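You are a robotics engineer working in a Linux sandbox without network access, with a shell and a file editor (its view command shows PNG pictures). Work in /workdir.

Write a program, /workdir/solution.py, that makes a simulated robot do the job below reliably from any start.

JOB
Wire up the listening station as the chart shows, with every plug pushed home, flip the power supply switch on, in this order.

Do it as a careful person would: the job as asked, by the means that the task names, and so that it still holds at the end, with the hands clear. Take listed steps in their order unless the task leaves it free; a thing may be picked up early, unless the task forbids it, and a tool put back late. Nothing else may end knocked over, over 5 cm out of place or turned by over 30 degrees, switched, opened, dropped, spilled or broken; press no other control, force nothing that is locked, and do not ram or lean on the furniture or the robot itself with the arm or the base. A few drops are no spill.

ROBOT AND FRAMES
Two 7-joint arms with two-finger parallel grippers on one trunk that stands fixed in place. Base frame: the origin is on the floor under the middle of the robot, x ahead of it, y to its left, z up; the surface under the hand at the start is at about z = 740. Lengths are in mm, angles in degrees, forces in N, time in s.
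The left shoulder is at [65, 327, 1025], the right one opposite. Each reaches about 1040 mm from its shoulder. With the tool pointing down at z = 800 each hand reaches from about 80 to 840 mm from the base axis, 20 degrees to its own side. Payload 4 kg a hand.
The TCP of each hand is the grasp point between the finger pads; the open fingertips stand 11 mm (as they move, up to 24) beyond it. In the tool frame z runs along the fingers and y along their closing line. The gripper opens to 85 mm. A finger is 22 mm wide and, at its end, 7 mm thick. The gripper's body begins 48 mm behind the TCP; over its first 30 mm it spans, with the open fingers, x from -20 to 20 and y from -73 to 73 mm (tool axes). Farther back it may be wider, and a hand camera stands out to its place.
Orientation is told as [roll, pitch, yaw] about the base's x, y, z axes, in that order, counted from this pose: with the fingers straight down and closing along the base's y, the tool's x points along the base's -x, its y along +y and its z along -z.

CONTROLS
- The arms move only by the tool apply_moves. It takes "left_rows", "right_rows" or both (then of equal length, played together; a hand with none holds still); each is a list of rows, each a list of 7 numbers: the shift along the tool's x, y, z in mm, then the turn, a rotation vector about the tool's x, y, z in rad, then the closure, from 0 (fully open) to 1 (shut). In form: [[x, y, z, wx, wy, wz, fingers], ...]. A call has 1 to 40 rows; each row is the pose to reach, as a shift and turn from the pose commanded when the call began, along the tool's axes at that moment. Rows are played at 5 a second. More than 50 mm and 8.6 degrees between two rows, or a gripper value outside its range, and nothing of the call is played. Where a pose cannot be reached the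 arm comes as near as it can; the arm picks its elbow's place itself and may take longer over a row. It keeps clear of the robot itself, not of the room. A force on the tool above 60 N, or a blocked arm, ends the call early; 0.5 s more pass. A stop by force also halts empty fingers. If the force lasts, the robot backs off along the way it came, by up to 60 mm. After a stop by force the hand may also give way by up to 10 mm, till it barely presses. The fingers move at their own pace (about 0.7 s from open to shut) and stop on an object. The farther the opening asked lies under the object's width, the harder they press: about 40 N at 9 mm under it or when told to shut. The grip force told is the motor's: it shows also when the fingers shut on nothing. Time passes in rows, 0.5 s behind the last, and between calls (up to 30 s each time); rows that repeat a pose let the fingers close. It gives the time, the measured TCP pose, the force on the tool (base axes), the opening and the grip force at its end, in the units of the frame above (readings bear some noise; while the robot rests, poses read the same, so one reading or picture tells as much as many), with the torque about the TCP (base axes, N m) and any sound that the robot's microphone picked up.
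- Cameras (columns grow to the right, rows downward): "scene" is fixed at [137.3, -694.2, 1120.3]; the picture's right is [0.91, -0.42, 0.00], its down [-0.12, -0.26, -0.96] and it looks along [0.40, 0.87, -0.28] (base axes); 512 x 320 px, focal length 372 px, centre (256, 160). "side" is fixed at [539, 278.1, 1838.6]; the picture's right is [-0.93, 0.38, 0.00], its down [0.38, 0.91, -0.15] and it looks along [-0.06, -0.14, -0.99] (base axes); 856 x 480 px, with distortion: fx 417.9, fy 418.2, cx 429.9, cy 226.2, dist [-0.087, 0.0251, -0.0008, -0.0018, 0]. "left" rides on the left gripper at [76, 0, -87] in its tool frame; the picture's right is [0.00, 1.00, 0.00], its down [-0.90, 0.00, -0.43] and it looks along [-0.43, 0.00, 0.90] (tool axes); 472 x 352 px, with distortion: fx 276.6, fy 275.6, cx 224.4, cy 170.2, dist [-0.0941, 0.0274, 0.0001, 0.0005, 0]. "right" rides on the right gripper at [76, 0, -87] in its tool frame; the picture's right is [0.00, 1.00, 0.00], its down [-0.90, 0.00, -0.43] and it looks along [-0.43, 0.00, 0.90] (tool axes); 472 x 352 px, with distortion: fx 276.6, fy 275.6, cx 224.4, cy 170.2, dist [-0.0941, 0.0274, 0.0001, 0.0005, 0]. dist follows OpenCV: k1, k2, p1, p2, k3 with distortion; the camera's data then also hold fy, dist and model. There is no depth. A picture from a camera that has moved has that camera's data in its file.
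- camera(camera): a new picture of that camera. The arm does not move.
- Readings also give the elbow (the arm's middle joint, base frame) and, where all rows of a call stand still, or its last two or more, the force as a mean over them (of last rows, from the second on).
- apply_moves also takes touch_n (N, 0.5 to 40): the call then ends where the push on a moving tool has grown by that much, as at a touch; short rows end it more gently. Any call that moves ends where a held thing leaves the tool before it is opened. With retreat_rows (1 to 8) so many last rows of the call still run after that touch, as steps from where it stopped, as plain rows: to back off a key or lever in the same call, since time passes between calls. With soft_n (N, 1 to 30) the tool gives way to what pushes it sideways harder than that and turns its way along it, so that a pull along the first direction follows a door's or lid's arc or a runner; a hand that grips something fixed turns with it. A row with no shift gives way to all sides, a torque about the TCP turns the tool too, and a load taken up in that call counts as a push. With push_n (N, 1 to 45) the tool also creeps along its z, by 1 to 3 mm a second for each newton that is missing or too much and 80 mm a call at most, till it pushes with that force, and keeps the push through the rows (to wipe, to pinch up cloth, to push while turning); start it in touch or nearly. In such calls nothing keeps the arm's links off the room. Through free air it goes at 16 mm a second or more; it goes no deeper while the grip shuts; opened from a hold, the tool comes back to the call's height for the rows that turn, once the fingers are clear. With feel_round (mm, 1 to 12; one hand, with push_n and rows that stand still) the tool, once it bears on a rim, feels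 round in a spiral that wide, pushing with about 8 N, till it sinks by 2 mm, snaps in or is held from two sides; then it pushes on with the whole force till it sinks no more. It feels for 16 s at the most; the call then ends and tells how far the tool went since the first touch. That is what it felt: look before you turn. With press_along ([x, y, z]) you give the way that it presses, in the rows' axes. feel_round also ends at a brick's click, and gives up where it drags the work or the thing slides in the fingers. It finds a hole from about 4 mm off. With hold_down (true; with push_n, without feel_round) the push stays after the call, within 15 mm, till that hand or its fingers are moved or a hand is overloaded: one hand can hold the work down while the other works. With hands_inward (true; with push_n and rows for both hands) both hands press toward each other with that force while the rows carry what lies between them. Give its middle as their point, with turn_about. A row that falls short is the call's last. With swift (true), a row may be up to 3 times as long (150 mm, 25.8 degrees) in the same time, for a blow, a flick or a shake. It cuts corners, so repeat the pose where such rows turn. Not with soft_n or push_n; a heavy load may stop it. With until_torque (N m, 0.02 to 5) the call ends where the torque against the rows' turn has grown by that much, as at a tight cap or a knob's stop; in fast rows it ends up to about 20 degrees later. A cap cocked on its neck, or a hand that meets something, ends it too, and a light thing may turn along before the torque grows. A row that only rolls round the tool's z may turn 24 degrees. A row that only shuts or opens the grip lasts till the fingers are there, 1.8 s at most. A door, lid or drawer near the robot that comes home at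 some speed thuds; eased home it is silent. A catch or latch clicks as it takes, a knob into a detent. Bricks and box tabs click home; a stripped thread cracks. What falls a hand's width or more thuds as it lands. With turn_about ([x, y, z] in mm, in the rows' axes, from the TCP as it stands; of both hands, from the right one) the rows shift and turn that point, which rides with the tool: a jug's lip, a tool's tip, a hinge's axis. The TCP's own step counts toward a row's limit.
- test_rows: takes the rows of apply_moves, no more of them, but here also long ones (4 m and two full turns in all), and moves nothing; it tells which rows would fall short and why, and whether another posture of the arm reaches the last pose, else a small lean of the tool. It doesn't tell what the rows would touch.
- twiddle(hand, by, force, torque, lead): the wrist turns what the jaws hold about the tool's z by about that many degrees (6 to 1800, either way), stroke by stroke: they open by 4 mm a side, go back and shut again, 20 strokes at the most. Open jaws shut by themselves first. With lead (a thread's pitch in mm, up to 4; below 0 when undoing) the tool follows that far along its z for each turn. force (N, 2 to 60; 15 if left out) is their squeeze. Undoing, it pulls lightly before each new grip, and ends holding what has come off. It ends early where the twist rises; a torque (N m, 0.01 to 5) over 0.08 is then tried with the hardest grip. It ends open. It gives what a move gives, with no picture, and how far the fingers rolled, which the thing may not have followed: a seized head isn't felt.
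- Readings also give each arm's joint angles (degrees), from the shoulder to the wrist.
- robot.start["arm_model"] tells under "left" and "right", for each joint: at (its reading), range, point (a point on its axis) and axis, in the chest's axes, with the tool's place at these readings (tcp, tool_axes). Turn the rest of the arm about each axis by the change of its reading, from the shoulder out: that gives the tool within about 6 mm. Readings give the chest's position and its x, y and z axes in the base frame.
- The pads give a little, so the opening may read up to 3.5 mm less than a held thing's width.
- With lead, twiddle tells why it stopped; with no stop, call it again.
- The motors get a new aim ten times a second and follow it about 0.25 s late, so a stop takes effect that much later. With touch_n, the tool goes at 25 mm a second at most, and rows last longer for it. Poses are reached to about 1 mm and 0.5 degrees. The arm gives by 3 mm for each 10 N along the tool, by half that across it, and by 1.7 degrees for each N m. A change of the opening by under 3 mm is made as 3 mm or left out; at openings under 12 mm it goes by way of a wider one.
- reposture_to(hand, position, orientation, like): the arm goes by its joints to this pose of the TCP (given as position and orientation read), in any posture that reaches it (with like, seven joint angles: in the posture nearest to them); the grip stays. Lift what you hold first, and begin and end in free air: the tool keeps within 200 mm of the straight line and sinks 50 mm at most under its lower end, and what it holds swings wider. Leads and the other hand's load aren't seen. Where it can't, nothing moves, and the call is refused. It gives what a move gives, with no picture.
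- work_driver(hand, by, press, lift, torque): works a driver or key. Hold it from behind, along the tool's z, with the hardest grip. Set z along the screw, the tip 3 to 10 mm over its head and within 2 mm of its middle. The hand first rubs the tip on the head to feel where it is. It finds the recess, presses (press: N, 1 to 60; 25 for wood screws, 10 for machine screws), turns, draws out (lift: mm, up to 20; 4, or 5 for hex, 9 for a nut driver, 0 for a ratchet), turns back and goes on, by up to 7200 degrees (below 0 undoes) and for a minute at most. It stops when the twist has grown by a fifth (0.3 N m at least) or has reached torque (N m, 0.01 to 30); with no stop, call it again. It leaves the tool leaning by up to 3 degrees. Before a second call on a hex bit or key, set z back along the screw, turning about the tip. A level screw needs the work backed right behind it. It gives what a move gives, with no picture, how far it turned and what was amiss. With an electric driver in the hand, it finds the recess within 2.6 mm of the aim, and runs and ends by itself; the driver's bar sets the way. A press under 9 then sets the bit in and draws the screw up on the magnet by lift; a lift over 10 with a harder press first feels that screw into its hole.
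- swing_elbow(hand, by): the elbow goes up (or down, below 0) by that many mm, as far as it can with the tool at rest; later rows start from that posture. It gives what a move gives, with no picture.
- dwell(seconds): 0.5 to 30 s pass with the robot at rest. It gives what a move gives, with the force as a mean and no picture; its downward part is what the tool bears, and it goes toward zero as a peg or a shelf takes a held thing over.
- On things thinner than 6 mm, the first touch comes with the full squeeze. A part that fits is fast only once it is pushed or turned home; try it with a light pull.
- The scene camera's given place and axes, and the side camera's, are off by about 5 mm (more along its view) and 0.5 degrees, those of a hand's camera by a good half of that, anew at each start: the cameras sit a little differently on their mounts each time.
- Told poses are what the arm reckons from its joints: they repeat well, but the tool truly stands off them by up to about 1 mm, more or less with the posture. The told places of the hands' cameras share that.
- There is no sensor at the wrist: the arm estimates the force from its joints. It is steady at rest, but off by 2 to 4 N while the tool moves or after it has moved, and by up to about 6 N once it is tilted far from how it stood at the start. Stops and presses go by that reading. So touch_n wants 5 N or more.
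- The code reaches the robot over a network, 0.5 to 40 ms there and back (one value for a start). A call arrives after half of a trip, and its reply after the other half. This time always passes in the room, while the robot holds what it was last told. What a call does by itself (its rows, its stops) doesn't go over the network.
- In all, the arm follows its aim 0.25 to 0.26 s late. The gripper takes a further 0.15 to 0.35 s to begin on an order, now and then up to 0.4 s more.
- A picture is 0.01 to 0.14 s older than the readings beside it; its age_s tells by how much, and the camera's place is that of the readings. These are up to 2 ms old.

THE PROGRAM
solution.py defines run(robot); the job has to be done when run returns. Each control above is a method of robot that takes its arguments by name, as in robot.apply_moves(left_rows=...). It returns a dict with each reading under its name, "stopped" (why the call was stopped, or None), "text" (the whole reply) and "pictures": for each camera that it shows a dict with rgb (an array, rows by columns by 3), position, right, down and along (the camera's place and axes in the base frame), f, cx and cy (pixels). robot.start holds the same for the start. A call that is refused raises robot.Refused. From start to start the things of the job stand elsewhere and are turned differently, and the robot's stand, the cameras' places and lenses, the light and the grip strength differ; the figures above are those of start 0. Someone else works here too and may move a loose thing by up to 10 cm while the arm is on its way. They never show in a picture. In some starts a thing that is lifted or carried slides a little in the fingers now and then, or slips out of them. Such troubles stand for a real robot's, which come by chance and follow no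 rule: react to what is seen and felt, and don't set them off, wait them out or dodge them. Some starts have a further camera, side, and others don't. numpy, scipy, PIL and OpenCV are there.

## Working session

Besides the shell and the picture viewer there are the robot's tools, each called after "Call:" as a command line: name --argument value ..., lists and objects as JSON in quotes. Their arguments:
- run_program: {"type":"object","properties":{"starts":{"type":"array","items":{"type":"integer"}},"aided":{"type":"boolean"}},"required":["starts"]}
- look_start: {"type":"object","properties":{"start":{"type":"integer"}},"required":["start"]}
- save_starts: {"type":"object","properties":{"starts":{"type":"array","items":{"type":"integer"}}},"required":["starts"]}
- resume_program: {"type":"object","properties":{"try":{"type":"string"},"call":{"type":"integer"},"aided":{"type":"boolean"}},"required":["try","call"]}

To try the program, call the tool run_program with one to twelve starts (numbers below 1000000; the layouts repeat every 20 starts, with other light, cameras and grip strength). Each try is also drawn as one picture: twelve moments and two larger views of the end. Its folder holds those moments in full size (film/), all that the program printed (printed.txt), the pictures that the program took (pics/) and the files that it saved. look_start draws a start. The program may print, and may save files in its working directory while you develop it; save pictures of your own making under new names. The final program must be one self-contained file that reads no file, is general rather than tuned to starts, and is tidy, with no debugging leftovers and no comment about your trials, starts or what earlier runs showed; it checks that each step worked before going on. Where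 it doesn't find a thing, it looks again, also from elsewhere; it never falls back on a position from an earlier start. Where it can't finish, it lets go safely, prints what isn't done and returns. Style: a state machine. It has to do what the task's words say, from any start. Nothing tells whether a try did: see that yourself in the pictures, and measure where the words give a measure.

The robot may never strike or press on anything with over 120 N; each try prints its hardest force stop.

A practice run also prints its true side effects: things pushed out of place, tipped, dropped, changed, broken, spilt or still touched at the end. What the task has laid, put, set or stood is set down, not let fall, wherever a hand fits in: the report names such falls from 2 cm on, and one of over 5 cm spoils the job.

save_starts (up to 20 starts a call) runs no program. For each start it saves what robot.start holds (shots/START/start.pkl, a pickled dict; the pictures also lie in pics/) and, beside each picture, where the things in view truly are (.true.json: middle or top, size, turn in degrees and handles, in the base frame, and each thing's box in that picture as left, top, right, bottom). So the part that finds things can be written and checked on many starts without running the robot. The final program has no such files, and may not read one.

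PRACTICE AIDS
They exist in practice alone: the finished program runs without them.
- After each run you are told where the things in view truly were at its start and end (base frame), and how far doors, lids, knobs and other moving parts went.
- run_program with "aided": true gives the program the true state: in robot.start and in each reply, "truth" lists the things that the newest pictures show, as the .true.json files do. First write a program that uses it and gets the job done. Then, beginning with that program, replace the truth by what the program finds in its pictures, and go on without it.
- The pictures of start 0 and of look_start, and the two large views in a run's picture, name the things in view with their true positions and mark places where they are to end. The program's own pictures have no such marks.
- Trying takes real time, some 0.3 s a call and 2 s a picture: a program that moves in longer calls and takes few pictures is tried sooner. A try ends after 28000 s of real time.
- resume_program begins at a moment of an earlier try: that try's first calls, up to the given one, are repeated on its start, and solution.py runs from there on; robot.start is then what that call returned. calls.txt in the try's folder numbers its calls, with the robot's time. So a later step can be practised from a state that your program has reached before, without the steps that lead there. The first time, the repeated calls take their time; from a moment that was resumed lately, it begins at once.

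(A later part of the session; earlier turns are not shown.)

Call:
run_program --starts '[22,23,24,28,29,30,36,39]' --aided true

```text
start 22: the program ran to its end; ended at 605 s after 476 calls; force stops 0; side effects: none; picture: runs/016_start22/film.png
truly, at the start (base frame, mm): yellow lead middle [457.0, 134.0, 742.0]; yellow plug middle [572.0, 131.0, 746.0], turned -108.0 degrees; yellow plug middle [551.0, 67.0, 746.0], turned -108.0 degrees; red lead middle [401.0, -252.0, 742.0]; red plug middle [516.0, -256.0, 746.0], turned -109.0 degrees; red plug middle [494.0, -321.0, 746.0], turned -109.0 degrees; grey lead middle [481.0, 300.0, 742.0]; grey plug middle [591.0, 333.0, 745.0], turned -90.0 degrees; grey plug middle [590.0, 265.0, 745.0], turned -90.0 degrees; blue lead middle [466.0, -476.0, 743.0]; blue plug middle [534.0, -381.0, 746.0], turned -53.0 degrees; blue plug middle [576.0, -435.0, 746.0], turned -53.0 degrees; white lead middle [382.0, -83.0, 742.0]; white plug middle [484.0, -25.0, 745.0], turned -77.0 degrees; white plug middle [499.0, -91.0, 745.0], turned -77.0 degrees; power supply switch middle [672.0, 235.0, 804.0], turned to -12.0 degrees (shut -12.0, open 12.0)
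truly, at the end (base frame, mm): yellow lead middle [508.0, 187.0, 752.0]; yellow plug middle [616.0, 261.0, 770.0], turned -90.0 degrees; yellow plug middle [616.0, 106.0, 770.0], turned -90.0 degrees; red lead middle [516.0, 86.0, 753.0]; red plug middle [616.0, 209.0, 770.0], turned -90.0 degrees; red plug middle [616.0, -33.0, 770.0], turned -91.0 degrees; grey lead middle [506.0, -15.0, 754.0]; grey plug middle [615.0, 50.0, 770.0], turned -90.0 degrees; grey plug middle [615.0, -76.0, 770.0], turned -90.0 degrees; blue lead middle [507.0, -198.0, 753.0]; blue plug middle [617.0, -120.0, 770.0], turned -90.0 degrees; blue plug middle [617.0, -280.0, 770.0], turned -90.0 degrees; white lead middle [514.0, -314.0, 752.0]; white plug middle [618.0, -202.0, 770.0], turned -90.0 degrees; white plug middle [618.0, -430.0, 770.0], turned -90.0 degrees; power supply switch middle [673.0, 235.0, 804.0], turned to 12.0 degrees (shut -12.0, open 12.0)
truly, parts that move: power supply switch turns from -12 (shut) to 12 (open) degrees: -12 at the start, -12 to 12 on the way, 12 at the end
33)]
130s sv95 h2  | -50 red [-114, -491, -18] -> [-60, -256, 0] r  
149s sv108 h2 ['r>w'] | -50 red [-133, -552, -66] -> [-68, -322, -25] r  
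168s sv121 h2 ['w>r', 'r>w'] | None white [-148, -260, 12] -> [-156, -293, 0] r {'tilt': 0, 'gap': 5.0, 'along': -2} 
185s sv134 h2 ['w>r', 'r>w'] | None white [-157, -293, -1] -> [-156, -230, 0] r  
204s sv147 h2 ['r>w'] | -850 blue [-55, -670, 38] -> [-68, -886, 0] r  
222s sv160 h2 ['r>w'] | -850 blue [-96, -617, 47] -> [-68, -814, 0] r  
240s sv173 h2 ['r>w'] | -50 red [-62, -258, 26] -> [-68, -14, 0] l  
256s sv186 h2 ['r>w', 'r>w'] | -50 red [-68, -317, -39] -> [-68, -86, 0] l  
273s sv199 h2  | None white [-126, -269, 20] -> [-100, -530, 0] r  
292s sv212 h2  | None white [-154, -234, 63] -> computer sound r  
      push True dy -0.1 yz [-2.0, -0.3] yaw 0 tilt 90 [(0.4, -14, 'S'), (0.5, -24)]
317s sv233 h3  | None white [-99, -528, -24] -> speaker in r  
      push True dy 0.1 yz [-1.7, -0.3] yaw 0 tilt 90 [(0.5, -15, 'S'), (1.4, -24)]
342s sv255 h4  | None blue [-67, -815, -10] -> [-92, -586, 0] r  
360s sv268 h4  | None blue [-69, -879, -52] -> [-156, -667, 0] r  
378s sv281 h4  | None blue [-90, -586, 30] -> computer net r  
      push True dy 0.3 yz [-1.3, 0.7] yaw 0 tilt 87 [(1.5, -21, 'S'), (2.0, -31)]
404s sv302 h5  | None blue [-148, -659, -79] -> receiver net r  
      push True dy 0.0 yz [-0.9, -0.3] yaw 0 tilt 90 [(0.8, -24, 'S'), (1.3, -34)]
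432s sv324 h6  | None red [-68, -88, 9] -> computer power l  
      push True dy -0.4 yz [-0.4, 1.9] yaw 0 tilt 88 [(-0.0, -15, 'S'), (0.1, -23)]
455s sv344 h7  | None red [-76, -17, 45] -> supply out B l  
      push True dy -0.1 yz [0.0, 0.9] yaw 0 tilt 90 [(1.5, -22, 'S'), (1.9, -29)]
478s sv365 h8  | None grey [-67, 155, 10] -> [-76, -81, 0] l  
495s sv378 h8  | None grey [-69, 212, 51] -> [-108, 1, 0] l  
510s sv391 h8  | None grey [-76, -79, -30] -> [-140, -296, 0] l  
527s sv404 h8  | None grey [-108, -12, 50] -> [-68, -186, 0] l {'tilt': 0, 'gap': 5.0, 'along': -2} 
543s sv417 h8  | None grey [-138, -292, -30] -> computer video r  
      push True dy 0.3 yz [-1.3, -0.3] yaw 0 tilt 90 [(-2.4, -20, 'S'), (-0.8, -26)]
567s sv437 h9  | None grey [-68, -185, -1] -> screen video l  
      push True dy 0.0 yz [0.3, 1.9] yaw 0 tilt 90 [(-0.4, -14, 'S'), (-0.1, -25)]
 587s #458 sv458 h10 
 590s #460 inspect_switch -> press_switch
      ! call 472 None [] click
 602s #473 press_switch -> inspect_switch
 605s #476 inspect_switch -> None
Wired up and switched on.

start 23: the program ran to its end; ended at 603 s after 468 calls; force stops 0; side effects: none; picture: runs/016_start23/film.png
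truly, at the start (base frame, mm): yellow lead middle [502.0, 107.0, 742.0]; yellow plug middle [614.0, 154.0, 746.0], turned -98.0 degrees; yellow plug middle [604.0, 87.0, 746.0], turned -98.0 degrees; red lead middle [516.0, -282.0, 742.0]; red plug middle [631.0, -288.0, 746.0], turned -110.0 degrees; red plug middle [608.0, -352.0, 746.0], turned -110.0 degrees; grey lead middle [430.0, 247.0, 742.0]; grey plug middle [545.0, 250.0, 745.0], turned -106.0 degrees; grey plug middle [526.0, 184.0, 745.0], turned -106.0 degrees; blue lead middle [504.0, -449.0, 743.0]; blue plug middle [607.0, -394.0, 746.0], turned -79.0 degrees; blue plug middle [620.0, -461.0, 746.0], turned -79.0 degrees; white lead middle [495.0, -56.0, 742.0]; white plug middle [611.0, -74.0, 745.0], turned -116.0 degrees; white plug middle [582.0, -136.0, 745.0], turned -116.0 degrees; power supply switch middle [722.0, 235.0, 804.0], turned to -12.0 degrees (shut -12.0, open 12.0)
truly, at the end (base frame, mm): yellow lead middle [559.0, 167.0, 753.0]; yellow plug middle [666.0, 261.0, 770.0], turned -90.0 degrees; yellow plug middle [666.0, 106.0, 770.0], turned -90.0 degrees; red lead middle [566.0, 85.0, 754.0]; red plug middle [666.0, 209.0, 770.0], turned -89.0 degrees; red plug middle [665.0, -33.0, 770.0], turned -91.0 degrees; grey lead middle [556.0, -14.0, 754.0]; grey plug middle [665.0, 50.0, 771.0], turned -90.0 degrees; grey plug middle [665.0, -76.0, 770.0], turned -90.0 degrees; blue lead middle [557.0, -197.0, 753.0]; blue plug middle [667.0, -120.0, 770.0], turned -90.0 degrees; blue plug middle [668.0, -280.0, 770.0], turned -90.0 degrees; white lead middle [564.0, -314.0, 752.0]; white plug middle [668.0, -202.0, 770.0], turned -90.0 degrees; white plug middle [668.0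, -430.0, 770.0], turned -90.0 degrees; power supply switch middle [723.0, 235.0, 804.0], turned to 12.0 degrees (shut -12.0, open 12.0)
truly, parts that move: power supply switch turns from -12 (shut) to 12 (open) degrees: -12 at the start, -12 to 12 on the way, 12 at the end
 yz [0.2, 0.3] yaw 0 tilt 90 [(-0.1, -16, 'S'), (-0.1, -25)]
129s sv90 h2  | -100 red [-49, -523, -20] -> [-164, -287, 0] r  
147s sv103 h2 ['r>w'] | -100 red [-74, -582, -48] -> [-148, -394, 0] r  
165s sv116 h2 ['r>w'] | -100 red [-161, -290, 34] -> [-100, -93, 0] l  
182s sv129 h2  | -100 red [-147, -390, -42] -> [-100, -199, 0] r  
199s sv142 h2 ['r>w', 'r>w'] | -100 red [-99, -95, 21] -> [-68, -64, 0] l  
215s sv155 h2 ['r>w'] | -100 red [-99, -200, 3] -> [-108, -120, 0] l  
232s sv168 h2  | -850 blue [-61, -696, 11] -> [-68, -886, 0] r  
250s sv181 h2  | -850 blue [-73, -632, 38] -> [-68, -814, 0] r  
268s sv194 h2  | None white [-100, -369, -26] -> [-100, -608, 0] r  
288s sv207 h2  | None white [-70, -317, 50] -> computer sound r  
      push True dy -0.1 yz [0.5, -0.1] yaw 0 tilt 90 [(-0.9, -14, 'S'), (0.2, -23)]
313s sv228 h3  | None white [-98, -606, -33] -> speaker in r  
      push True dy 0.1 yz [0.8, -0.1] yaw 0 tilt 90 [(0.5, -12, 'S'), (0.6, -22)]
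338s sv248 h4  | None red [-107, -120, 9] -> computer power r  
      push True dy 0.4 yz [0.0, 0.9] yaw 0 tilt 88 [(1.1, -9, 'S'), (1.2, -20)]
360s sv267 h5  | None red [-71, -68, 21] -> supply out B l  
      push True dy 0.0 yz [0.9, 0.3] yaw 0 tilt 90 [(1.4, -13, 'S'), (1.5, -23)]
382s sv287 h6  | None blue [-68, -814, -12] -> [-92, -587, 0] r  
400s sv300 h6  | None blue [-67, -880, -51] -> [-156, -668, 0] r  
418s sv313 h6  | None blue [-90, -589, 30] -> computer net r  
      push True dy 0.4 yz [0.2, 0.9] yaw 0 tilt 87 [(1.3, -20, 'S'), (1.6, -28)]
446s sv335 h7  | None blue [-148, -660, -79] -> receiver net r  
      push True dy 0.1 yz [-0.4, -0.1] yaw -1 tilt 90 [(-0.1, -14, 'S'), (0.1, -24)]
471s sv355 h8  | None grey [-68, 154, 1] -> [-68, -80, 0] l  
489s sv368 h8  | None grey [-70, 214, 52] -> [-100, 75, 0] l  
 494s #374    grasp -> carry_plug opening 20.8 dz 1.7 F [0, 1, 0]
505s sv381 h8  | None grey [-65, -76, -27] -> [-76, -223, 0] l  
522s sv394 h8  | None grey [-100, 72, 55] -> [-84, -93, 0] l  
539s sv407 h8  | None grey [-75, -218, -28] -> computer video r  
      push True dy 0.4 yz [0.2, 0.9] yaw -1 tilt 87 [(0.5, -31, 'S'), (1.3, -38)]
563s sv428 h9  | None grey [-83, -98, 33] -> screen video l  
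      push True dy 0.0 yz [0.2, 1.3] yaw 0 tilt 86 [(-0.3, -24, 'S'), (0.6, -32)]
 584s #449 sv449 h10 
 586s #451 inspect_switch -> press_switch
      ! call 461 None [] click
 600s #465 press_switch -> inspect_switch
 603s #468 inspect_switch -> None
Wired up and switched on.

start 24: the program ran to its end; ended at 556 s after 448 calls; force stops 0; side effects: none; picture: runs/016_start24/film.png
truly, at the start (base frame, mm): yellow lead middle [444.0, 141.0, 746.0]; yellow plug middle [534.0, 219.0, 746.0], turned -66.0 degrees; yellow plug middle [562.0, 157.0, 746.0], turned -66.0 degrees; red lead middle [350.0, -127.0, 742.0]; red plug middle [428.0, -41.0, 746.0], turned -59.0 degrees; red plug middle [463.0, -99.0, 746.0], turned -59.0 degrees; grey lead middle [431.0, 441.0, 742.0]; grey plug middle [546.0, 447.0, 745.0], turned -104.0 degrees; grey plug middle [529.0, 381.0, 745.0], turned -104.0 degrees; blue lead middle [429.0, -343.0, 743.0]; blue plug middle [534.0, -292.0, 746.0], turned -81.0 degrees; blue plug middle [544.0, -359.0, 746.0], turned -81.0 degrees; white lead middle [392.0, 107.0, 742.0]; white plug middle [509.0, 108.0, 745.0], turned -106.0 degrees; white plug middle [490.0, 42.0, 745.0], turned -106.0 degrees; power supply switch middle [672.0, 385.0, 804.0], turned to -12.0 degrees (shut -12.0, open 12.0)
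truly, at the end (base frame, mm): yellow lead middle [504.0, 334.0, 756.0]; yellow plug middle [616.0, 411.0, 770.0], turned -90.0 degrees; yellow plug middle [616.0, 256.0, 770.0], turned -90.0 degrees; red lead middle [516.0, 238.0, 757.0]; red plug middle [616.0, 359.0, 770.0], turned -90.0 degrees; red plug middle [616.0, 116.0, 770.0], turned -91.0 degrees; grey lead middle [506.0, 135.0, 755.0]; grey plug middle [615.0, 200.0, 771.0], turned -90.0 degrees; grey plug middle [615.0, 74.0, 771.0], turned -90.0 degrees; blue lead middle [507.0, -48.0, 753.0]; blue plug middle [617.0, 30.0, 770.0], turned -90.0 degrees; blue plug middle [617.0, -130.0, 770.0], turned -90.0 degrees; white lead middle [514.0, -164.0, 752.0]; white plug middle [618.0, -52.0, 770.0], turned -90.0 degrees; white plug middle [618.0, -280.0, 770.0], turned -90.0 degrees; power supply switch middle [674.0, 385.0, 804.0], turned to 12.0 degrees (shut -12.0, open 12.0)
truly, parts that move: power supply switch turns from -12 (shut) to 12 (open) degrees: -12 at the start, -12 to 12 on the way, 12 at the end
-95, -166, 23] -> supply out A l  
      push True dy -0.4 yz [0.1, 0.8] yaw 0 tilt 90 [(0.0, -15, 'S'), (0.2, -27)]
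105s sv74 h1  | None yellow [-67, -231, -46] -> screen power l  
      push True dy 0.2 yz [-0.2, -0.2] yaw 0 tilt 89 [(-0.8, -16, 'S'), (-0.7, -25)]
129s sv94 h2  | -850 blue [-87, -744, 8] -> [-68, -886, 0] r  
146s sv107 h2  | -850 blue [-97, -678, 24] -> [-68, -814, 0] r  
163s sv120 h2  | -30 red [-202, -426, 31] -> [-100, -183, 0] l  
183s sv133 h2 ['r>w', 'r>w'] | -30 red [-164, -477, -68] -> [-76, -247, 0] l  
200s sv146 h2 ['r>w', 'r>w'] | -30 red [-100, -183, 23] -> [-68, -10, 0] l  
217s sv159 h2  | -30 red [-77, -244, -33] -> [-68, -66, 0] l  
233s sv172 h2  | None white [-142, -342, -16] -> [-100, -577, 0] r  
250s sv185 h2  | None white [-119, -283, 56] -> computer sound r  
      push True dy -0.3 yz [1.2, -0.7] yaw 0 tilt 92 [(1.1, -12, 'S'), (1.4, -21)]
274s sv206 h3  | None white [-100, -575, -27] -> speaker in r  
      push True dy 0.0 yz [0.5, 0.3] yaw 0 tilt 90 [(-0.6, -16, 'S'), (-0.4, -26)]
296s sv225 h4  | None blue [-66, -814, -2] -> [-92, -586, 0] r  
313s sv238 h4  | None blue [-71, -880, -52] -> [-156, -668, 0] r  
329s sv251 h4  | None blue [-88, -588, 30] -> computer net r  
      push True dy 0.1 yz [0.9, 0.3] yaw 0 tilt 90 [(1.9, -19, 'S'), (2.1, -28)]
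353s sv271 h5  | None blue [-150, -661, -81] -> receiver net r  
      push True dy 0.0 yz [0.3, 0.3] yaw 0 tilt 90 [(-0.8, -16, 'S'), (-0.7, -25)]
376s sv291 h6  | None red [-67, -66, 9] -> computer power l  
      push True dy -0.3 yz [0.1, 0.8] yaw 0 tilt 90 [(1.4, -11, 'S'), (1.5, -22)]
400s sv312 h7  | None red [-68, -17, 50] -> supply out B l  
      push True dy 0.0 yz [0.5, 0.8] yaw 1 tilt 90 [(1.6, -23, 'S'), (1.8, -31)]
424s sv332 h8  | None grey [-67, 154, 4] -> [-76, -81, 0] l  
440s sv345 h8  | None grey [-69, 213, 51] -> [-100, 74, 0] l  
457s sv358 h8  | None grey [-76, -78, -28] -> [-68, -226, 0] l  
474s sv371 h8  | None grey [-100, 70, 57] -> [-92, -94, 0] l  
492s sv384 h8  | None grey [-67, -222, -27] -> computer video l  
      push True dy -0.3 yz [0.3, 1.8] yaw 0 tilt 88 [(-0.2, -13, 'S'), (0.3, -22)]
512s sv403 h9  | None grey [-91, -98, 30] -> screen video l  
      push True dy 0.0 yz [-0.2, 1.8] yaw 0 tilt 86 [(-0.7, -25, 'S'), (-0.1, -34)]
 532s #423 sv423 h10 
 534s #425 inspect_switch -> press_switch
      ! call 431 None [] click
 553s #445 press_switch -> inspect_switch
 556s #448 inspect_switch -> None
Wired up and switched on.

start 28: the program ran to its end; ended at 728 s after 550 calls; force stops 0; side effects: none; picture: runs/016_start28/film.png
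truly, at the start (base frame, mm): yellow lead middle [512.0, 143.0, 742.0]; yellow plug middle [625.0, 169.0, 746.0], turned -95.0 degrees; yellow plug middle [619.0, 101.0, 746.0], turned -96.0 degrees; red lead middle [498.0, -101.0, 742.0]; red plug middle [567.0, -8.0, 746.0], turned -53.0 degrees; red plug middle [607.0, -63.0, 746.0], turned -53.0 degrees; grey lead middle [509.0, 314.0, 742.0]; grey plug middle [605.0, 378.0, 745.0], turned -74.0 degrees; grey plug middle [624.0, 313.0, 745.0], turned -74.0 degrees; blue lead middle [452.0, -232.0, 743.0]; blue plug middle [565.0, -202.0, 746.0], turned -92.0 degrees; blue plug middle [562.0, -270.0, 746.0], turned -92.0 degrees; white lead middle [479.0, 113.0, 743.0]; white plug middle [595.0, 135.0, 745.0], turned -93.0 degrees; white plug middle [587.0, 67.0, 745.0], turned -98.0 degrees; power supply switch middle [722.0, 435.0, 804.0], turned to -12.0 degrees (shut -12.0, open 12.0)
truly, at the end (base frame, mm): yellow lead middle [556.0, 383.0, 754.0]; yellow plug middle [666.0, 461.0, 770.0], turned -90.0 degrees; yellow plug middle [665.0, 306.0, 771.0], turned -90.0 degrees; red lead middle [567.0, 288.0, 754.0]; red plug middle [666.0, 409.0, 770.0], turned -89.0 degrees; red plug middle [666.0, 166.0, 770.0], turned -90.0 degrees; grey lead middle [556.0, 184.0, 752.0]; grey plug middle [665.0, 250.0, 770.0], turned -90.0 degrees; grey plug middle [665.0, 124.0, 770.0], turned -90.0 degrees; blue lead middle [557.0, 3.0, 753.0]; blue plug middle [667.0, 80.0, 770.0], turned -89.0 degrees; blue plug middle [667.0, -80.0, 770.0], turned -90.0 degrees; white lead middle [564.0, -117.0, 752.0]; white plug middle [668.0, -2.0, 770.0], turned -89.0 degrees; white plug middle [668.0, -230.0, 770.0],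 turned -91.0 degrees; power supply switch middle [724.0, 435.0, 804.0], turned to 12.0 degrees (shut -12.0, open 12.0)
truly, parts that move: power supply switch turns from -12 (shut) to 12 (open) degrees: -12 at the start, -12 to 12 on the way, 12 at the end
tilt 90 [(1.4, -22, 'S'), (1.9, -33)]
258s sv180 h1  | None white [-69, -437, 36] -> computer sound r  
      push True dy 0.0 yz [-0.7, -0.8] yaw 0 tilt 91 [(0.6, -24, 'S'), (1.0, -30)]
281s sv200 h2  | -690 yellow [-60, -336, -6] -> [-92, -566, 0] l  
300s sv213 h2  | -690 yellow [-54, -272, 49] -> [-84, -501, 0] l  
318s sv226 h2  | -690 yellow [-90, -564, -33] -> [-68, -726, 0] r  
334s sv239 h2  | -690 yellow [-82, -508, 33] -> [-68, -622, 0] r  
351s sv252 h2  | None grey [-55, -122, 17] -> computer video l  
      push True dy -0.1 yz [0.5, 0.4] yaw 0 tilt 90 [(0.2, -24, 'S'), (0.8, -32)]
376s sv272 h3  | None grey [-73, -60, 42] -> screen video l  
      push True dy 0.0 yz [-0.0, 0.4] yaw 0 tilt 90 [(0.1, -14, 'S'), (0.8, -22)]
400s sv292 h4  | None red [-67, 54, 1] -> [-100, -134, 0] l  
418s sv305 h4  | None red [-70, 122, 34] -> supply out B l  
      push True dy -0.1 yz [-0.3, 0.4] yaw 0 tilt 89 [(0.7, -15, 'S'), (0.9, -25)]
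444s sv326 h5  | None red [-97, -133, -27] -> computer power l  
      push True dy -0.4 yz [0.3, 0.4] yaw 0 tilt 90 [(1.7, -10, 'S'), (1.8, -21)]
466s sv345 h6  | None yellow [-68, -622, 0] -> [-156, -425, 0] r  
483s sv358 h6  | None yellow [-74, -715, -42] -> [-84, -490, 0] r  
500s sv371 h6  | None yellow [-153, -428, 36] -> [-84, -216, 0] l  
520s sv384 h6  | None yellow [-80, -482, -30] -> [-132, -283, -25] l  
538s sv397 h6  | None yellow [-83, -218, 12] -> supply out A l  
      push True dy -0.3 yz [-0.7, 2.4] yaw 0 tilt 84 [(0.1, -26, 'S'), (1.6, -32)]
565s sv419 h7  | None yellow [-120, -269, -67] -> [-68, -130, 0] l {'tilt': 0, 'gap': 5.0, 'along': -2} 
583s sv432 h7  | None yellow [-69, -129, -1] -> screen power l  
      push True dy 0.0 yz [-0.0, 1.4] yaw 0 tilt 86 [(-0.4, -16, 'S'), (-0.1, -24)]
606s sv453 h8  | None blue [-67, -813, -5] -> [-92, -587, 0] r  
625s sv466 h8  | None blue [-68, -878, -52] -> [-164, -652, 0] r  
643s sv479 h8  | None blue [-90, -587, 29] -> computer net r  
      push True dy 0.4 yz [0.0, -0.8] yaw 0 tilt 87 [(-0.4, -17, 'S'), (0.3, -23)]
669s sv499 h9  | None blue [-155, -647, -78] -> [-68, -514, 0] r {'tilt': 0, 'gap': 5.0, 'along': -2} 
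686s sv512 h9  | None blue [-69, -513, -8] -> receiver net r  
      push True dy 0.1 yz [-0.6, 0.2] yaw 0 tilt 88 [(-0.4, -17, 'S'), (0.8, -25)]
 708s #532 sv532 h10 
 711s #534 inspect_switch -> press_switch
      ! call 543 None [] click
 724s #547 press_switch -> inspect_switch
 728s #550 inspect_switch -> None
Wired up and switched on.

start 29: the program ran to its end; ended at 609 s after 456 calls; force stops 0; side effects: none; picture: runs/016_start29/film.png
truly, at the start (base frame, mm): yellow lead middle [419.0, -12.0, 742.0]; yellow plug middle [528.0, 27.0, 746.0], turned -87.0 degrees; yellow plug middle [530.0, -41.0, 746.0], turned -88.0 degrees; red lead middle [411.0, -166.0, 742.0]; red plug middle [518.0, -123.0, 746.0], turned -85.0 degrees; red plug middle [523.0, -191.0, 746.0], turned -85.0 degrees; grey lead middle [376.0, 306.0, 742.0]; grey plug middle [491.0, 318.0, 745.0], turned -101.0 degrees; grey plug middle [478.0, 251.0, 745.0], turned -101.0 degrees; blue lead middle [382.0, -371.0, 743.0]; blue plug middle [485.0, -315.0, 746.0], turned -78.0 degrees; blue plug middle [499.0, -381.0, 746.0], turned -78.0 degrees; white lead middle [321.0, 1.0, 744.0]; white plug middle [436.0, 5.0, 746.0], turned -105.0 degrees; white plug middle [423.0, -60.0, 746.0], turned -106.0 degrees; power supply switch middle [622.0, 285.0, 804.0], turned to -12.0 degrees (shut -12.0, open 12.0)
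truly, at the end (base frame, mm): yellow lead middle [457.0, 226.0, 752.0]; yellow plug middle [566.0, 311.0, 770.0], turned -90.0 degrees; yellow plug middle [566.0, 156.0, 770.0], turned -90.0 degrees; red lead middle [466.0, 138.0, 753.0]; red plug middle [566.0, 259.0, 770.0], turned -90.0 degrees; red plug middle [565.0, 17.0, 769.0], turned -91.0 degrees; grey lead middle [456.0, 35.0, 753.0]; grey plug middle [565.0, 100.0, 770.0], turned -90.0 degrees; grey plug middle [565.0, -26.0, 770.0], turned -90.0 degrees; blue lead middle [457.0, -147.0, 752.0]; blue plug middle [567.0, -70.0, 770.0], turned -89.0 degrees; blue plug middle [568.0, -230.0, 770.0], turned -90.0 degrees; white lead middle [464.0, -268.0, 753.0]; white plug middle [568.0, -152.0, 770.0], turned -90.0 degrees; white plug middle [568.0, -380.0, 770.0], turned -90.0 degrees; power supply switch middle [623.0, 285.0, 804.0], turned to 12.0 degrees (shut -12.0, open 12.0)
truly, parts that move: power supply switch turns from -12 (shut) to 12 (open) degrees: -12 at the start, -12 to 12 on the way, 12 at the end
-2} 
134s sv74 h0 ['w>y'] | -850 white [-144, -294, 51] -> [-156, -467, 0] r  
152s sv87 h0 ['w>r'] | -850 white [-100, -554, -20] -> [-100, -765, 0] r  
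170s sv100 h0 ['w>r', 'w>b'] | -850 white [-148, -479, 60] -> [-100, -709, 0] r  
188s sv113 h0 ['w>b', 'w>b'] | -850 white [-100, -764, -25] -> [-68, -886, 0] r  
205s sv126 h0  | -850 white [-101, -716, 21] -> [-68, -814, 0] r  
221s sv139 h0  | None yellow [-52, -259, 2] -> [-100, -27, 0] l  
240s sv152 h0  | None yellow [-48, -321, -46] -> screen power l  
      push True dy 0.0 yz [-0.8, 1.0] yaw 0 tilt 90 [(1.3, -20, 'S'), (1.7, -29)]
264s sv173 h1  | None yellow [-97, -30, 34] -> supply out A l  
      push True dy -0.4 yz [-0.5, 1.0] yaw 0 tilt 90 [(-0.2, -15, 'S'), (0.0, -24)]
286s sv192 h2  | None red [-63, -408, 5] -> [-100, -184, 0] r  
307s sv205 h2  | None red [-56, -471, -46] -> computer power r  
      push True dy 0.3 yz [0.1, 0.2] yaw 0 tilt 95 [(1.8, -28, 'S'), (2.1, -35)]
334s sv227 h3  | None red [-97, -187, 32] -> supply out B l  
      push True dy -0.1 yz [-0.1, 1.0] yaw 0 tilt 90 [(0.4, -16, 'S'), (0.6, -24)]
358s sv247 h4  | None blue [-96, -600, 12] -> computer net r  
      push True dy 0.4 yz [-0.7, 1.2] yaw 0 tilt 90 [(1.1, -12, 'S'), (1.2, -20)]
384s sv267 h5  | None blue [-79, -659, -65] -> receiver net r  
      push True dy 0.0 yz [0.7, 0.2] yaw -1 tilt 90 [(2.5, -21, 'S'), (2.9, -30)]
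414s sv291 h6  | None grey [-67, 154, 5] -> [-68, -81, 0] l  
432s sv304 h6  | None grey [-69, 213, 52] -> [-100, 74, 0] l  
448s sv317 h6  | None grey [-68, -78, -30] -> [-68, -226, 0] l  
464s sv330 h6  | None grey [-99, 69, 57] -> [-92, -96, 0] l  
480s sv343 h6  | None grey [-68, -222, -27] -> computer video l  
      push True dy -0.3 yz [-0.3, 2.0] yaw 0 tilt 88 [(-0.5, -14, 'S'), (-0.3, -20)]
503s sv362 h7  | None grey [-90, -103, 36] -> screen video l  
      push True dy 0.0 yz [-0.8, 2.0] yaw 0 tilt 84 [(0.8, -30, 'S'), (2.2, -34)]
530s sv386 h8  | None white [-69, -814, -1] -> [-100, -589, 0] r  
547s sv399 h8  | None white [-70, -879, -49] -> speaker in r  
      push True dy 0.3 yz [-1.1, 1.2] yaw 0 tilt 90 [(2.0, -11, 'S'), (2.1, -20)]
573s sv421 h9  | None white [-98, -592, 33] -> computer sound r  
      push True dy 0.0 yz [-0.4, 0.2] yaw 0 tilt 90 [(-0.6, -15, 'S'), (-0.5, -24)]
 594s #441 sv441 h10 
 596s #443 inspect_switch -> press_switch
      ! call 450 None [] click
 606s #453 press_switch -> inspect_switch
 609s #456 inspect_switch -> None
Wired up and switched on.

start 30: the program ran to its end; ended at 640 s after 496 calls; force stops 0; side effects: none; picture: runs/016_start30/film.png
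truly, at the start (base frame, mm): yellow lead middle [369.0, 187.0, 744.0]; yellow plug middle [464.0, 253.0, 746.0], turned -72.0 degrees; yellow plug middle [484.0, 188.0, 746.0], turned -73.0 degrees; red lead middle [381.0, -159.0, 742.0]; red plug middle [496.0, -169.0, 746.0], turned -112.0 degrees; red plug middle [470.0, -232.0, 746.0], turned -112.0 degrees; grey lead middle [341.0, 298.0, 743.0]; grey plug middle [433.0, 368.0, 745.0], turned -70.0 degrees; grey plug middle [456.0, 304.0, 746.0], turned -70.0 degrees; blue lead middle [413.0, -344.0, 743.0]; blue plug middle [529.0, -332.0, 746.0], turned -101.0 degrees; blue plug middle [517.0, -398.0, 746.0], turned -101.0 degrees; white lead middle [372.0, -10.0, 742.0]; white plug middle [469.0, 56.0, 745.0], turned -73.0 degrees; white plug middle [489.0, -9.0, 745.0], turned -73.0 degrees; power supply switch middle [622.0, 335.0, 804.0], turned to -12.0 degrees (shut -12.0, open 12.0)
truly, at the end (base frame, mm): yellow lead middle [456.0, 284.0, 754.0]; yellow plug middle [566.0, 361.0, 770.0], turned -90.0 degrees; yellow plug middle [565.0, 206.0, 771.0], turned -90.0 degrees; red lead middle [466.0, 186.0, 755.0]; red plug middle [565.0, 309.0, 771.0], turned -89.0 degrees; red plug middle [566.0, 66.0, 770.0], turned -91.0 degrees; grey lead middle [457.0, 92.0, 753.0]; grey plug middle [565.0, 150.0, 770.0], turned -90.0 degrees; grey plug middle [565.0, 24.0, 770.0], turned -90.0 degrees; blue lead middle [457.0, -97.0, 752.0]; blue plug middle [567.0, -20.0, 770.0], turned -90.0 degrees; blue plug middle [568.0, -180.0, 770.0], turned -90.0 degrees; white lead middle [464.0, -217.0, 753.0]; white plug middle [568.0, -102.0, 770.0], turned -90.0 degrees; white plug middle [568.0, -330.0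, 770.0], turned -90.0 degrees; power supply switch middle [623.0, 335.0, 804.0], turned to 12.0 degrees (shut -12.0, open 12.0)
truly, parts that move: power supply switch turns from -12 (shut) to 12 (open) degrees: -12 at the start, -12 to 12 on the way, 12 at the end
 -> [-100, 88, 0] l  
192s sv129 h0 ['y>g', 'y>g'] | 180 yellow [-102, 152, 37] -> [-68, 216, 0] l  
209s sv142 h0  | 180 yellow [-97, 87, 18] -> [-68, 144, 0] l  
226s sv155 h0  | -830 white [-93, -345, 17] -> [-100, -611, 0] r  
244s sv168 h0 ['w>r', 'w>r', 'w>b'] | -830 white [-110, -290, 71] -> [-100, -546, 25] r  
261s sv181 h0 ['w>r', 'w>r', 'w>b'] | -830 white [-104, -615, -6] -> [-100, -842, 0] r  
280s sv194 h0 ['w>b', 'w>b'] | -830 white [-100, -555, 60] -> [-68, -777, 0] r  
298s sv207 h0 ['w>b', 'w>b'] | -830 white [-97, -837, -22] -> [-68, -866, 0] r  
314s sv220 h0  | None grey [-163, -103, 0] -> [-100, -267, 0] l  
331s sv233 h0  | None grey [-144, 27, 57] -> screen video l  
      push True dy 0.0 yz [0.6, 0.8] yaw 0 tilt 90 [(0.4, -13, 'S'), (0.5, -21)]
354s sv252 h1  | None grey [-97, -264, -19] -> computer video l  
      push True dy -0.3 yz [0.1, 0.8] yaw 0 tilt 90 [(0.5, -13, 'S'), (0.7, -21)]
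378s sv271 h2  | None red [-71, -445, 1] -> [-116, -215, 0] r  
397s sv284 h2  | None red [-72, -509, -51] -> computer power r  
      push True dy 0.1 yz [0.3, -0.1] yaw 0 tilt 90 [(0.6, -19, 'S'), (0.7, -27)]
423s sv305 h3  | None red [-113, -216, 26] -> supply out B l  
      push True dy -0.1 yz [0.3, 0.8] yaw 0 tilt 86 [(0.9, -14, 'S'), (1.3, -23)]
449s sv329 h4  | None blue [-66, -576, 20] -> computer net r  
      push True dy 0.1 yz [0.5, -1.1] yaw -1 tilt 90 [(0.6, -12, 'S'), (0.7, -21)]
473s sv349 h5  | None blue [-67, -640, -57] -> receiver net r  
      push True dy -0.1 yz [-0.1, -0.1] yaw 0 tilt 90 [(-0.4, -14, 'S'), (-0.3, -22)]
498s sv371 h6  | None white [-68, -775, -18] -> [-100, -567, 0] r  
514s sv384 h6  | None white [-70, -856, -42] -> speaker in r  
      push True dy 0.1 yz [0.1, -0.1] yaw -1 tilt 90 [(-0.4, -15, 'S'), (-0.2, -24)]
537s sv404 h7  | None white [-97, -569, 33] -> computer sound r  
      push True dy -0.1 yz [0.8, -0.1] yaw 0 tilt 90 [(0.1, -12, 'S'), (0.2, -22)]
561s sv425 h8  | None yellow [-68, 144, 5] -> [-68, -82, 0] l  
578s sv438 h8  | None yellow [-69, 206, 38] -> supply out A l  
      push True dy -0.6 yz [-0.1, 0.8] yaw 1 tilt 90 [(0.7, -12, 'S'), (0.9, -22)]
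599s sv457 h9  | None yellow [-66, -82, -24] -> screen power l  
      push True dy 0.0 yz [0.6, 1.8] yaw 0 tilt 85 [(0.7, -23, 'S'), (2.0, -28)]
 623s #480 sv480 h10 
 625s #482 inspect_switch -> press_switch
      ! call 489 None [] click
 636s #493 press_switch -> inspect_switch
 640s #496 inspect_switch -> None
Wired up and switched on.

start 36: the program ran to its end; ended at 615 s after 472 calls; force stops 0; side effects: none; picture: runs/016_start36/film.png
truly, at the start (base frame, mm): yellow lead middle [331.0, 173.0, 742.0]; yellow plug middle [417.0, 250.0, 746.0], turned -64.0 degrees; yellow plug middle [446.0, 188.0, 746.0], turned -65.0 degrees; red lead middle [320.0, -146.0, 742.0]; red plug middle [435.0, -147.0, 746.0], turned -108.0 degrees; red plug middle [415.0, -212.0, 746.0], turned -108.0 degrees; grey lead middle [320.0, 377.0, 742.0]; grey plug middle [435.0, 384.0, 745.0], turned -104.0 degrees; grey plug middle [418.0, 318.0, 745.0], turned -104.0 degrees; blue lead middle [365.0, -340.0, 743.0]; blue plug middle [475.0, -301.0, 746.0], turned -88.0 degrees; blue plug middle [478.0, -369.0, 746.0], turned -88.0 degrees; white lead middle [356.0, 60.0, 744.0]; white plug middle [467.0, 88.0, 745.0], turned -95.0 degrees; white plug middle [469.0, 18.0, 745.0], turned -89.0 degrees; power supply switch middle [572.0, 335.0, 804.0], turned to -12.0 degrees (shut -12.0, open 12.0)
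truly, at the end (base frame, mm): yellow lead middle [408.0, 287.0, 752.0]; yellow plug middle [516.0, 361.0, 770.0], turned -90.0 degrees; yellow plug middle [516.0, 206.0, 770.0], turned -90.0 degrees; red lead middle [417.0, 187.0, 754.0]; red plug middle [515.0, 309.0, 770.0], turned -89.0 degrees; red plug middle [516.0, 66.0, 770.0], turned -90.0 degrees; grey lead middle [406.0, 95.0, 754.0]; grey plug middle [515.0, 150.0, 770.0], turned -90.0 degrees; grey plug middle [515.0, 24.0, 770.0], turned -90.0 degrees; blue lead middle [407.0, -98.0, 753.0]; blue plug middle [517.0, -20.0, 770.0], turned -90.0 degrees; blue plug middle [517.0, -180.0, 770.0], turned -90.0 degrees; white lead middle [414.0, -214.0, 752.0]; white plug middle [518.0, -102.0, 770.0], turned -90.0 degrees; white plug middle [518.0, -330.0, 770.0], turned -90.0 degrees; power supply switch middle [574.0, 335.0, 804.0], turned to 12.0 degrees (shut -12.0, open 12.0)
truly, parts that move: power supply switch turns from -12 (shut) to 12 (open) degrees: -12 at the start, -12 to 12 on the way, 12 at the end
8, -314, 0] l  
151s sv87 h0  | None yellow [-112, -85, 26] -> supply out A l  
      push True dy -0.4 yz [0.6, 0.3] yaw 0 tilt 90 [(1.4, -22, 'S'), (1.8, -29)]
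176s sv110 h1  | None yellow [-82, -145, -15] -> screen power l  
      push True dy 0.0 yz [0.3, 0.3] yaw 0 tilt 90 [(0.9, -15, 'S'), (1.0, -23)]
201s sv131 h2  | -130 red [-95, -482, -17] -> [-100, -247, 0] r  
219s sv144 h2 ['r>w', 'r>w'] | -130 red [-113, -543, -54] -> [-172, -313, 0] r  
237s sv157 h2 ['r>w'] | -130 red [-104, -248, 22] -> [-68, -94, 0] l  
254s sv170 h2 ['r>w'] | -130 red [-163, -308, -46] -> [-68, -174, 0] l  
270s sv183 h2  | -850 blue [-54, -704, 2] -> [-68, -886, 0] r  
287s sv196 h2  | -850 blue [-55, -639, 33] -> [-68, -814, 0] r  
304s sv209 h2  | None white [-68, -386, -10] -> [-100, -613, 0] r  
323s sv222 h2  | None white [-68, -319, 53] -> computer sound r  
      push True dy -0.1 yz [-0.4, 0.2] yaw 0 tilt 90 [(0.3, -12, 'S'), (1.4, -20)]
345s sv241 h3  | None white [-97, -611, -32] -> speaker in r  
      push True dy 0.0 yz [-0.1, 1.2] yaw 0 tilt 90 [(-0.5, -14, 'S'), (0.2, -22)]
369s sv263 h4  | None red [-68, -174, 1] -> computer power l  
      push True dy -0.3 yz [0.6, 0.3] yaw 0 tilt 90 [(0.5, -22, 'S'), (0.8, -30)]
394s sv285 h5  | None red [-69, -97, 20] -> supply out B l  
      push True dy -0.3 yz [1.0, 0.3] yaw 1 tilt 88 [(-0.4, -14, 'S'), (0.1, -23)]
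416s sv305 h6  | None blue [-68, -814, -12] -> [-92, -586, 0] r  
435s sv319 h6  | None blue [-68, -879, -51] -> [-156, -666, 0] r {'tilt': 0} 
452s sv332 h6  | None blue [-88, -586, 30] -> computer net r  
      push True dy 0.1 yz [-0.7, 1.2] yaw 0 tilt 87 [(2.3, -26, 'S'), (2.7, -32)]
481s sv356 h7  | None blue [-147, -658, -78] -> receiver net r  
      push True dy 0.0 yz [-0.3, 0.2] yaw 0 tilt 90 [(-2.4, -9, 'S'), (-1.0, -14)]
503s sv375 h8  | None grey [-67, 154, 4] -> [-76, -80, 0] l  
520s sv388 h8  | None grey [-70, 213, 52] -> [-116, 3, 25] l  
536s sv401 h8  | None grey [-79, -78, -18] -> [-140, -294, 0] l  
554s sv414 h8  | None grey [-117, -6, 51] -> screen video l  
      push True dy 0.0 yz [0.3, 1.3] yaw 0 tilt 89 [(0.0, -25, 'S'), (0.2, -33)]
578s sv436 h9  | None grey [-137, -291, -28] -> computer video l  
      push True dy -0.3 yz [0.8, 0.3] yaw 0 tilt 90 [(-0.5, -24, 'S'), (-0.3, -32)]
 600s #457 sv457 h10 
 602s #459 inspect_switch -> press_switch
      ! call 465 None [] click
 612s #469 press_switch -> inspect_switch
 615s #472 inspect_switch -> None
Wired up and switched on.

start 39: the program ran to its end; ended at 580 s after 447 calls; force stops 0; side effects: none; picture: runs/016_start39/film.png
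truly, at the start (base frame, mm): yellow lead middle [443.0, 52.0, 742.0]; yellow plug middle [535.0, 106.0, 746.0], turned -66.0 degrees; yellow plug middle [563.0, 44.0, 746.0], turned -66.0 degrees; red lead middle [357.0, -231.0, 742.0]; red plug middle [473.0, -227.0, 746.0], turned -105.0 degrees; red plug middle [455.0, -292.0, 746.0], turned -105.0 degrees; grey lead middle [366.0, 230.0, 742.0]; grey plug middle [481.0, 243.0, 745.0], turned -101.0 degrees; grey plug middle [468.0, 176.0, 745.0], turned -101.0 degrees; blue lead middle [421.0, -497.0, 743.0]; blue plug middle [519.0, -433.0, 746.0], turned -74.0 degrees; blue plug middle [538.0, -498.0, 746.0], turned -74.0 degrees; white lead middle [383.0, -71.0, 742.0]; white plug middle [492.0, -28.0, 745.0], turned -85.0 degrees; white plug middle [498.0, -96.0, 745.0], turned -85.0 degrees; power supply switch middle [672.0, 235.0, 804.0], turned to -12.0 degrees (shut -12.0, open 12.0)
truly, at the end (base frame, mm): yellow lead middle [511.0, 201.0, 752.0]; yellow plug middle [616.0, 261.0, 770.0], turned -90.0 degrees; yellow plug middle [616.0, 106.0, 770.0], turned -90.0 degrees; red lead middle [517.0, 84.0, 753.0]; red plug middle [615.0, 209.0, 770.0], turned -90.0 degrees; red plug middle [615.0, -33.0, 770.0], turned -91.0 degrees; grey lead middle [506.0, -15.0, 754.0]; grey plug middle [615.0, 50.0, 770.0], turned -90.0 degrees; grey plug middle [615.0, -76.0, 770.0], turned -91.0 degrees; blue lead middle [507.0, -205.0, 753.0]; blue plug middle [617.0, -120.0, 770.0], turned -90.0 degrees; blue plug middle [618.0, -280.0, 770.0], turned -90.0 degrees; white lead middle [514.0, -315.0, 752.0]; white plug middle [618.0, -202.0, 770.0], turned -90.0 degrees; white plug middle [618.0, -430.0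, 770.0], turned -90.0 degrees; power supply switch middle [673.0, 235.0, 804.0], turned to 12.0 degrees (shut -12.0, open 12.0)
truly, parts that move: power supply switch turns from -12 (shut) to 12 (open) degrees: -12 at the start, -12 to 12 on the way, 12 at the end
[0.3, 1.2] yaw -1 tilt 90 [(0.0, -16, 'S'), (0.1, -26)]
109s sv72 h1  | None yellow [-65, -188, -25] -> screen power l  
      push True dy 0.2 yz [-0.0, 1.2] yaw 0 tilt 90 [(1.7, -21, 'S'), (1.9, -32)]
134s sv94 h2  | -30 red [-157, -462, -16] -> [-100, -220, 0] r  
154s sv107 h2 ['r>w', 'r>w'] | -30 red [-170, -522, -69] -> [-76, -286, 0] r  
172s sv120 h2 ['r>w'] | -30 red [-102, -221, 20] -> [-68, -10, 0] l  
      ! call 130 None [] thud
190s sv133 h2 ['r>w'] | -30 red [-76, -286, -22] -> [-60, -74, 0] l  
207s sv146 h2  | -850 blue [-93, -734, 16] -> [-68, -886, 0] r  
225s sv159 h2  | -850 blue [-111, -670, 30] -> [-68, -814, 0] r  
242s sv172 h2  | None white [-135, -331, 5] -> [-100, -562, 0] r  
261s sv185 h2  | None white [-136, -268, 57] -> computer sound r  
      push True dy 0.0 yz [1.4, 0.5] yaw 0 tilt 90 [(-1.2, -17, 'S'), (-1.1, -27)]
286s sv205 h3  | None white [-99, -561, -27] -> speaker in r  
      push True dy 0.3 yz [-0.3, 0.5] yaw 0 tilt 90 [(1.8, -10, 'S'), (1.9, -20)]
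312s sv228 h4  | None blue [-67, -815, -2] -> [-92, -590, 0] r  
330s sv241 h4  | None blue [-69, -880, -50] -> [-156, -673, 0] r  
349s sv254 h4  | None blue [-92, -593, 30] -> [-100, -376, 0] r  
367s sv267 h4  | None blue [-150, -670, -62] -> receiver net r  
      push True dy 0.1 yz [0.5, 0.5] yaw 0 tilt 90 [(1.3, -13, 'S'), (1.4, -22)]
393s sv288 h5  | None blue [-98, -379, 19] -> computer net r  
      push True dy 0.3 yz [0.1, 0.5] yaw 0 tilt 91 [(0.2, -14, 'S'), (0.3, -24)]
414s sv307 h6  | None red [-59, -76, 10] -> computer power l  
      push True dy -0.1 yz [-0.7, 2.2] yaw 0 tilt 86 [(1.0, -3, 'S'), (0.9, -42)]
444s sv332 h7  | None red [-69, -16, 45] -> supply out B l  
      push True dy 0.0 yz [-0.3, 1.2] yaw 0 tilt 88 [(-0.2, -16, 'S'), (-0.1, -25)]
467s sv351 h8  | None grey [-68, 153, 3] -> [-76, -82, 0] l  
485s sv364 h8  | None grey [-69, 213, 51] -> [-116, 1, 0] l  
502s sv377 h8  | None grey [-74, -78, -27] -> computer video l  
      push True dy 0.0 yz [-0.5, 2.2] yaw 0 tilt 83 [(1.6, 1, 'S'), (-0.7, -40)]
530s sv400 h9  | None grey [-108, -15, 67] -> [-68, -186, 0] l {'tilt': 0, 'gap': 5.0, 'along': -2} 
546s sv413 h9  | None grey [-66, -184, 0] -> screen video l  
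      push True dy 0.3 yz [-0.0, 1.2] yaw 0 tilt 89 [(0.5, -13, 'S'), (0.6, -23)]
 564s #432 sv432 h10 
 567s #434 inspect_switch -> press_switch
      ! call 439 None [] click
 577s #444 press_switch -> inspect_switch
 580s #447 inspect_switch -> None
Wired up and switched on.
```

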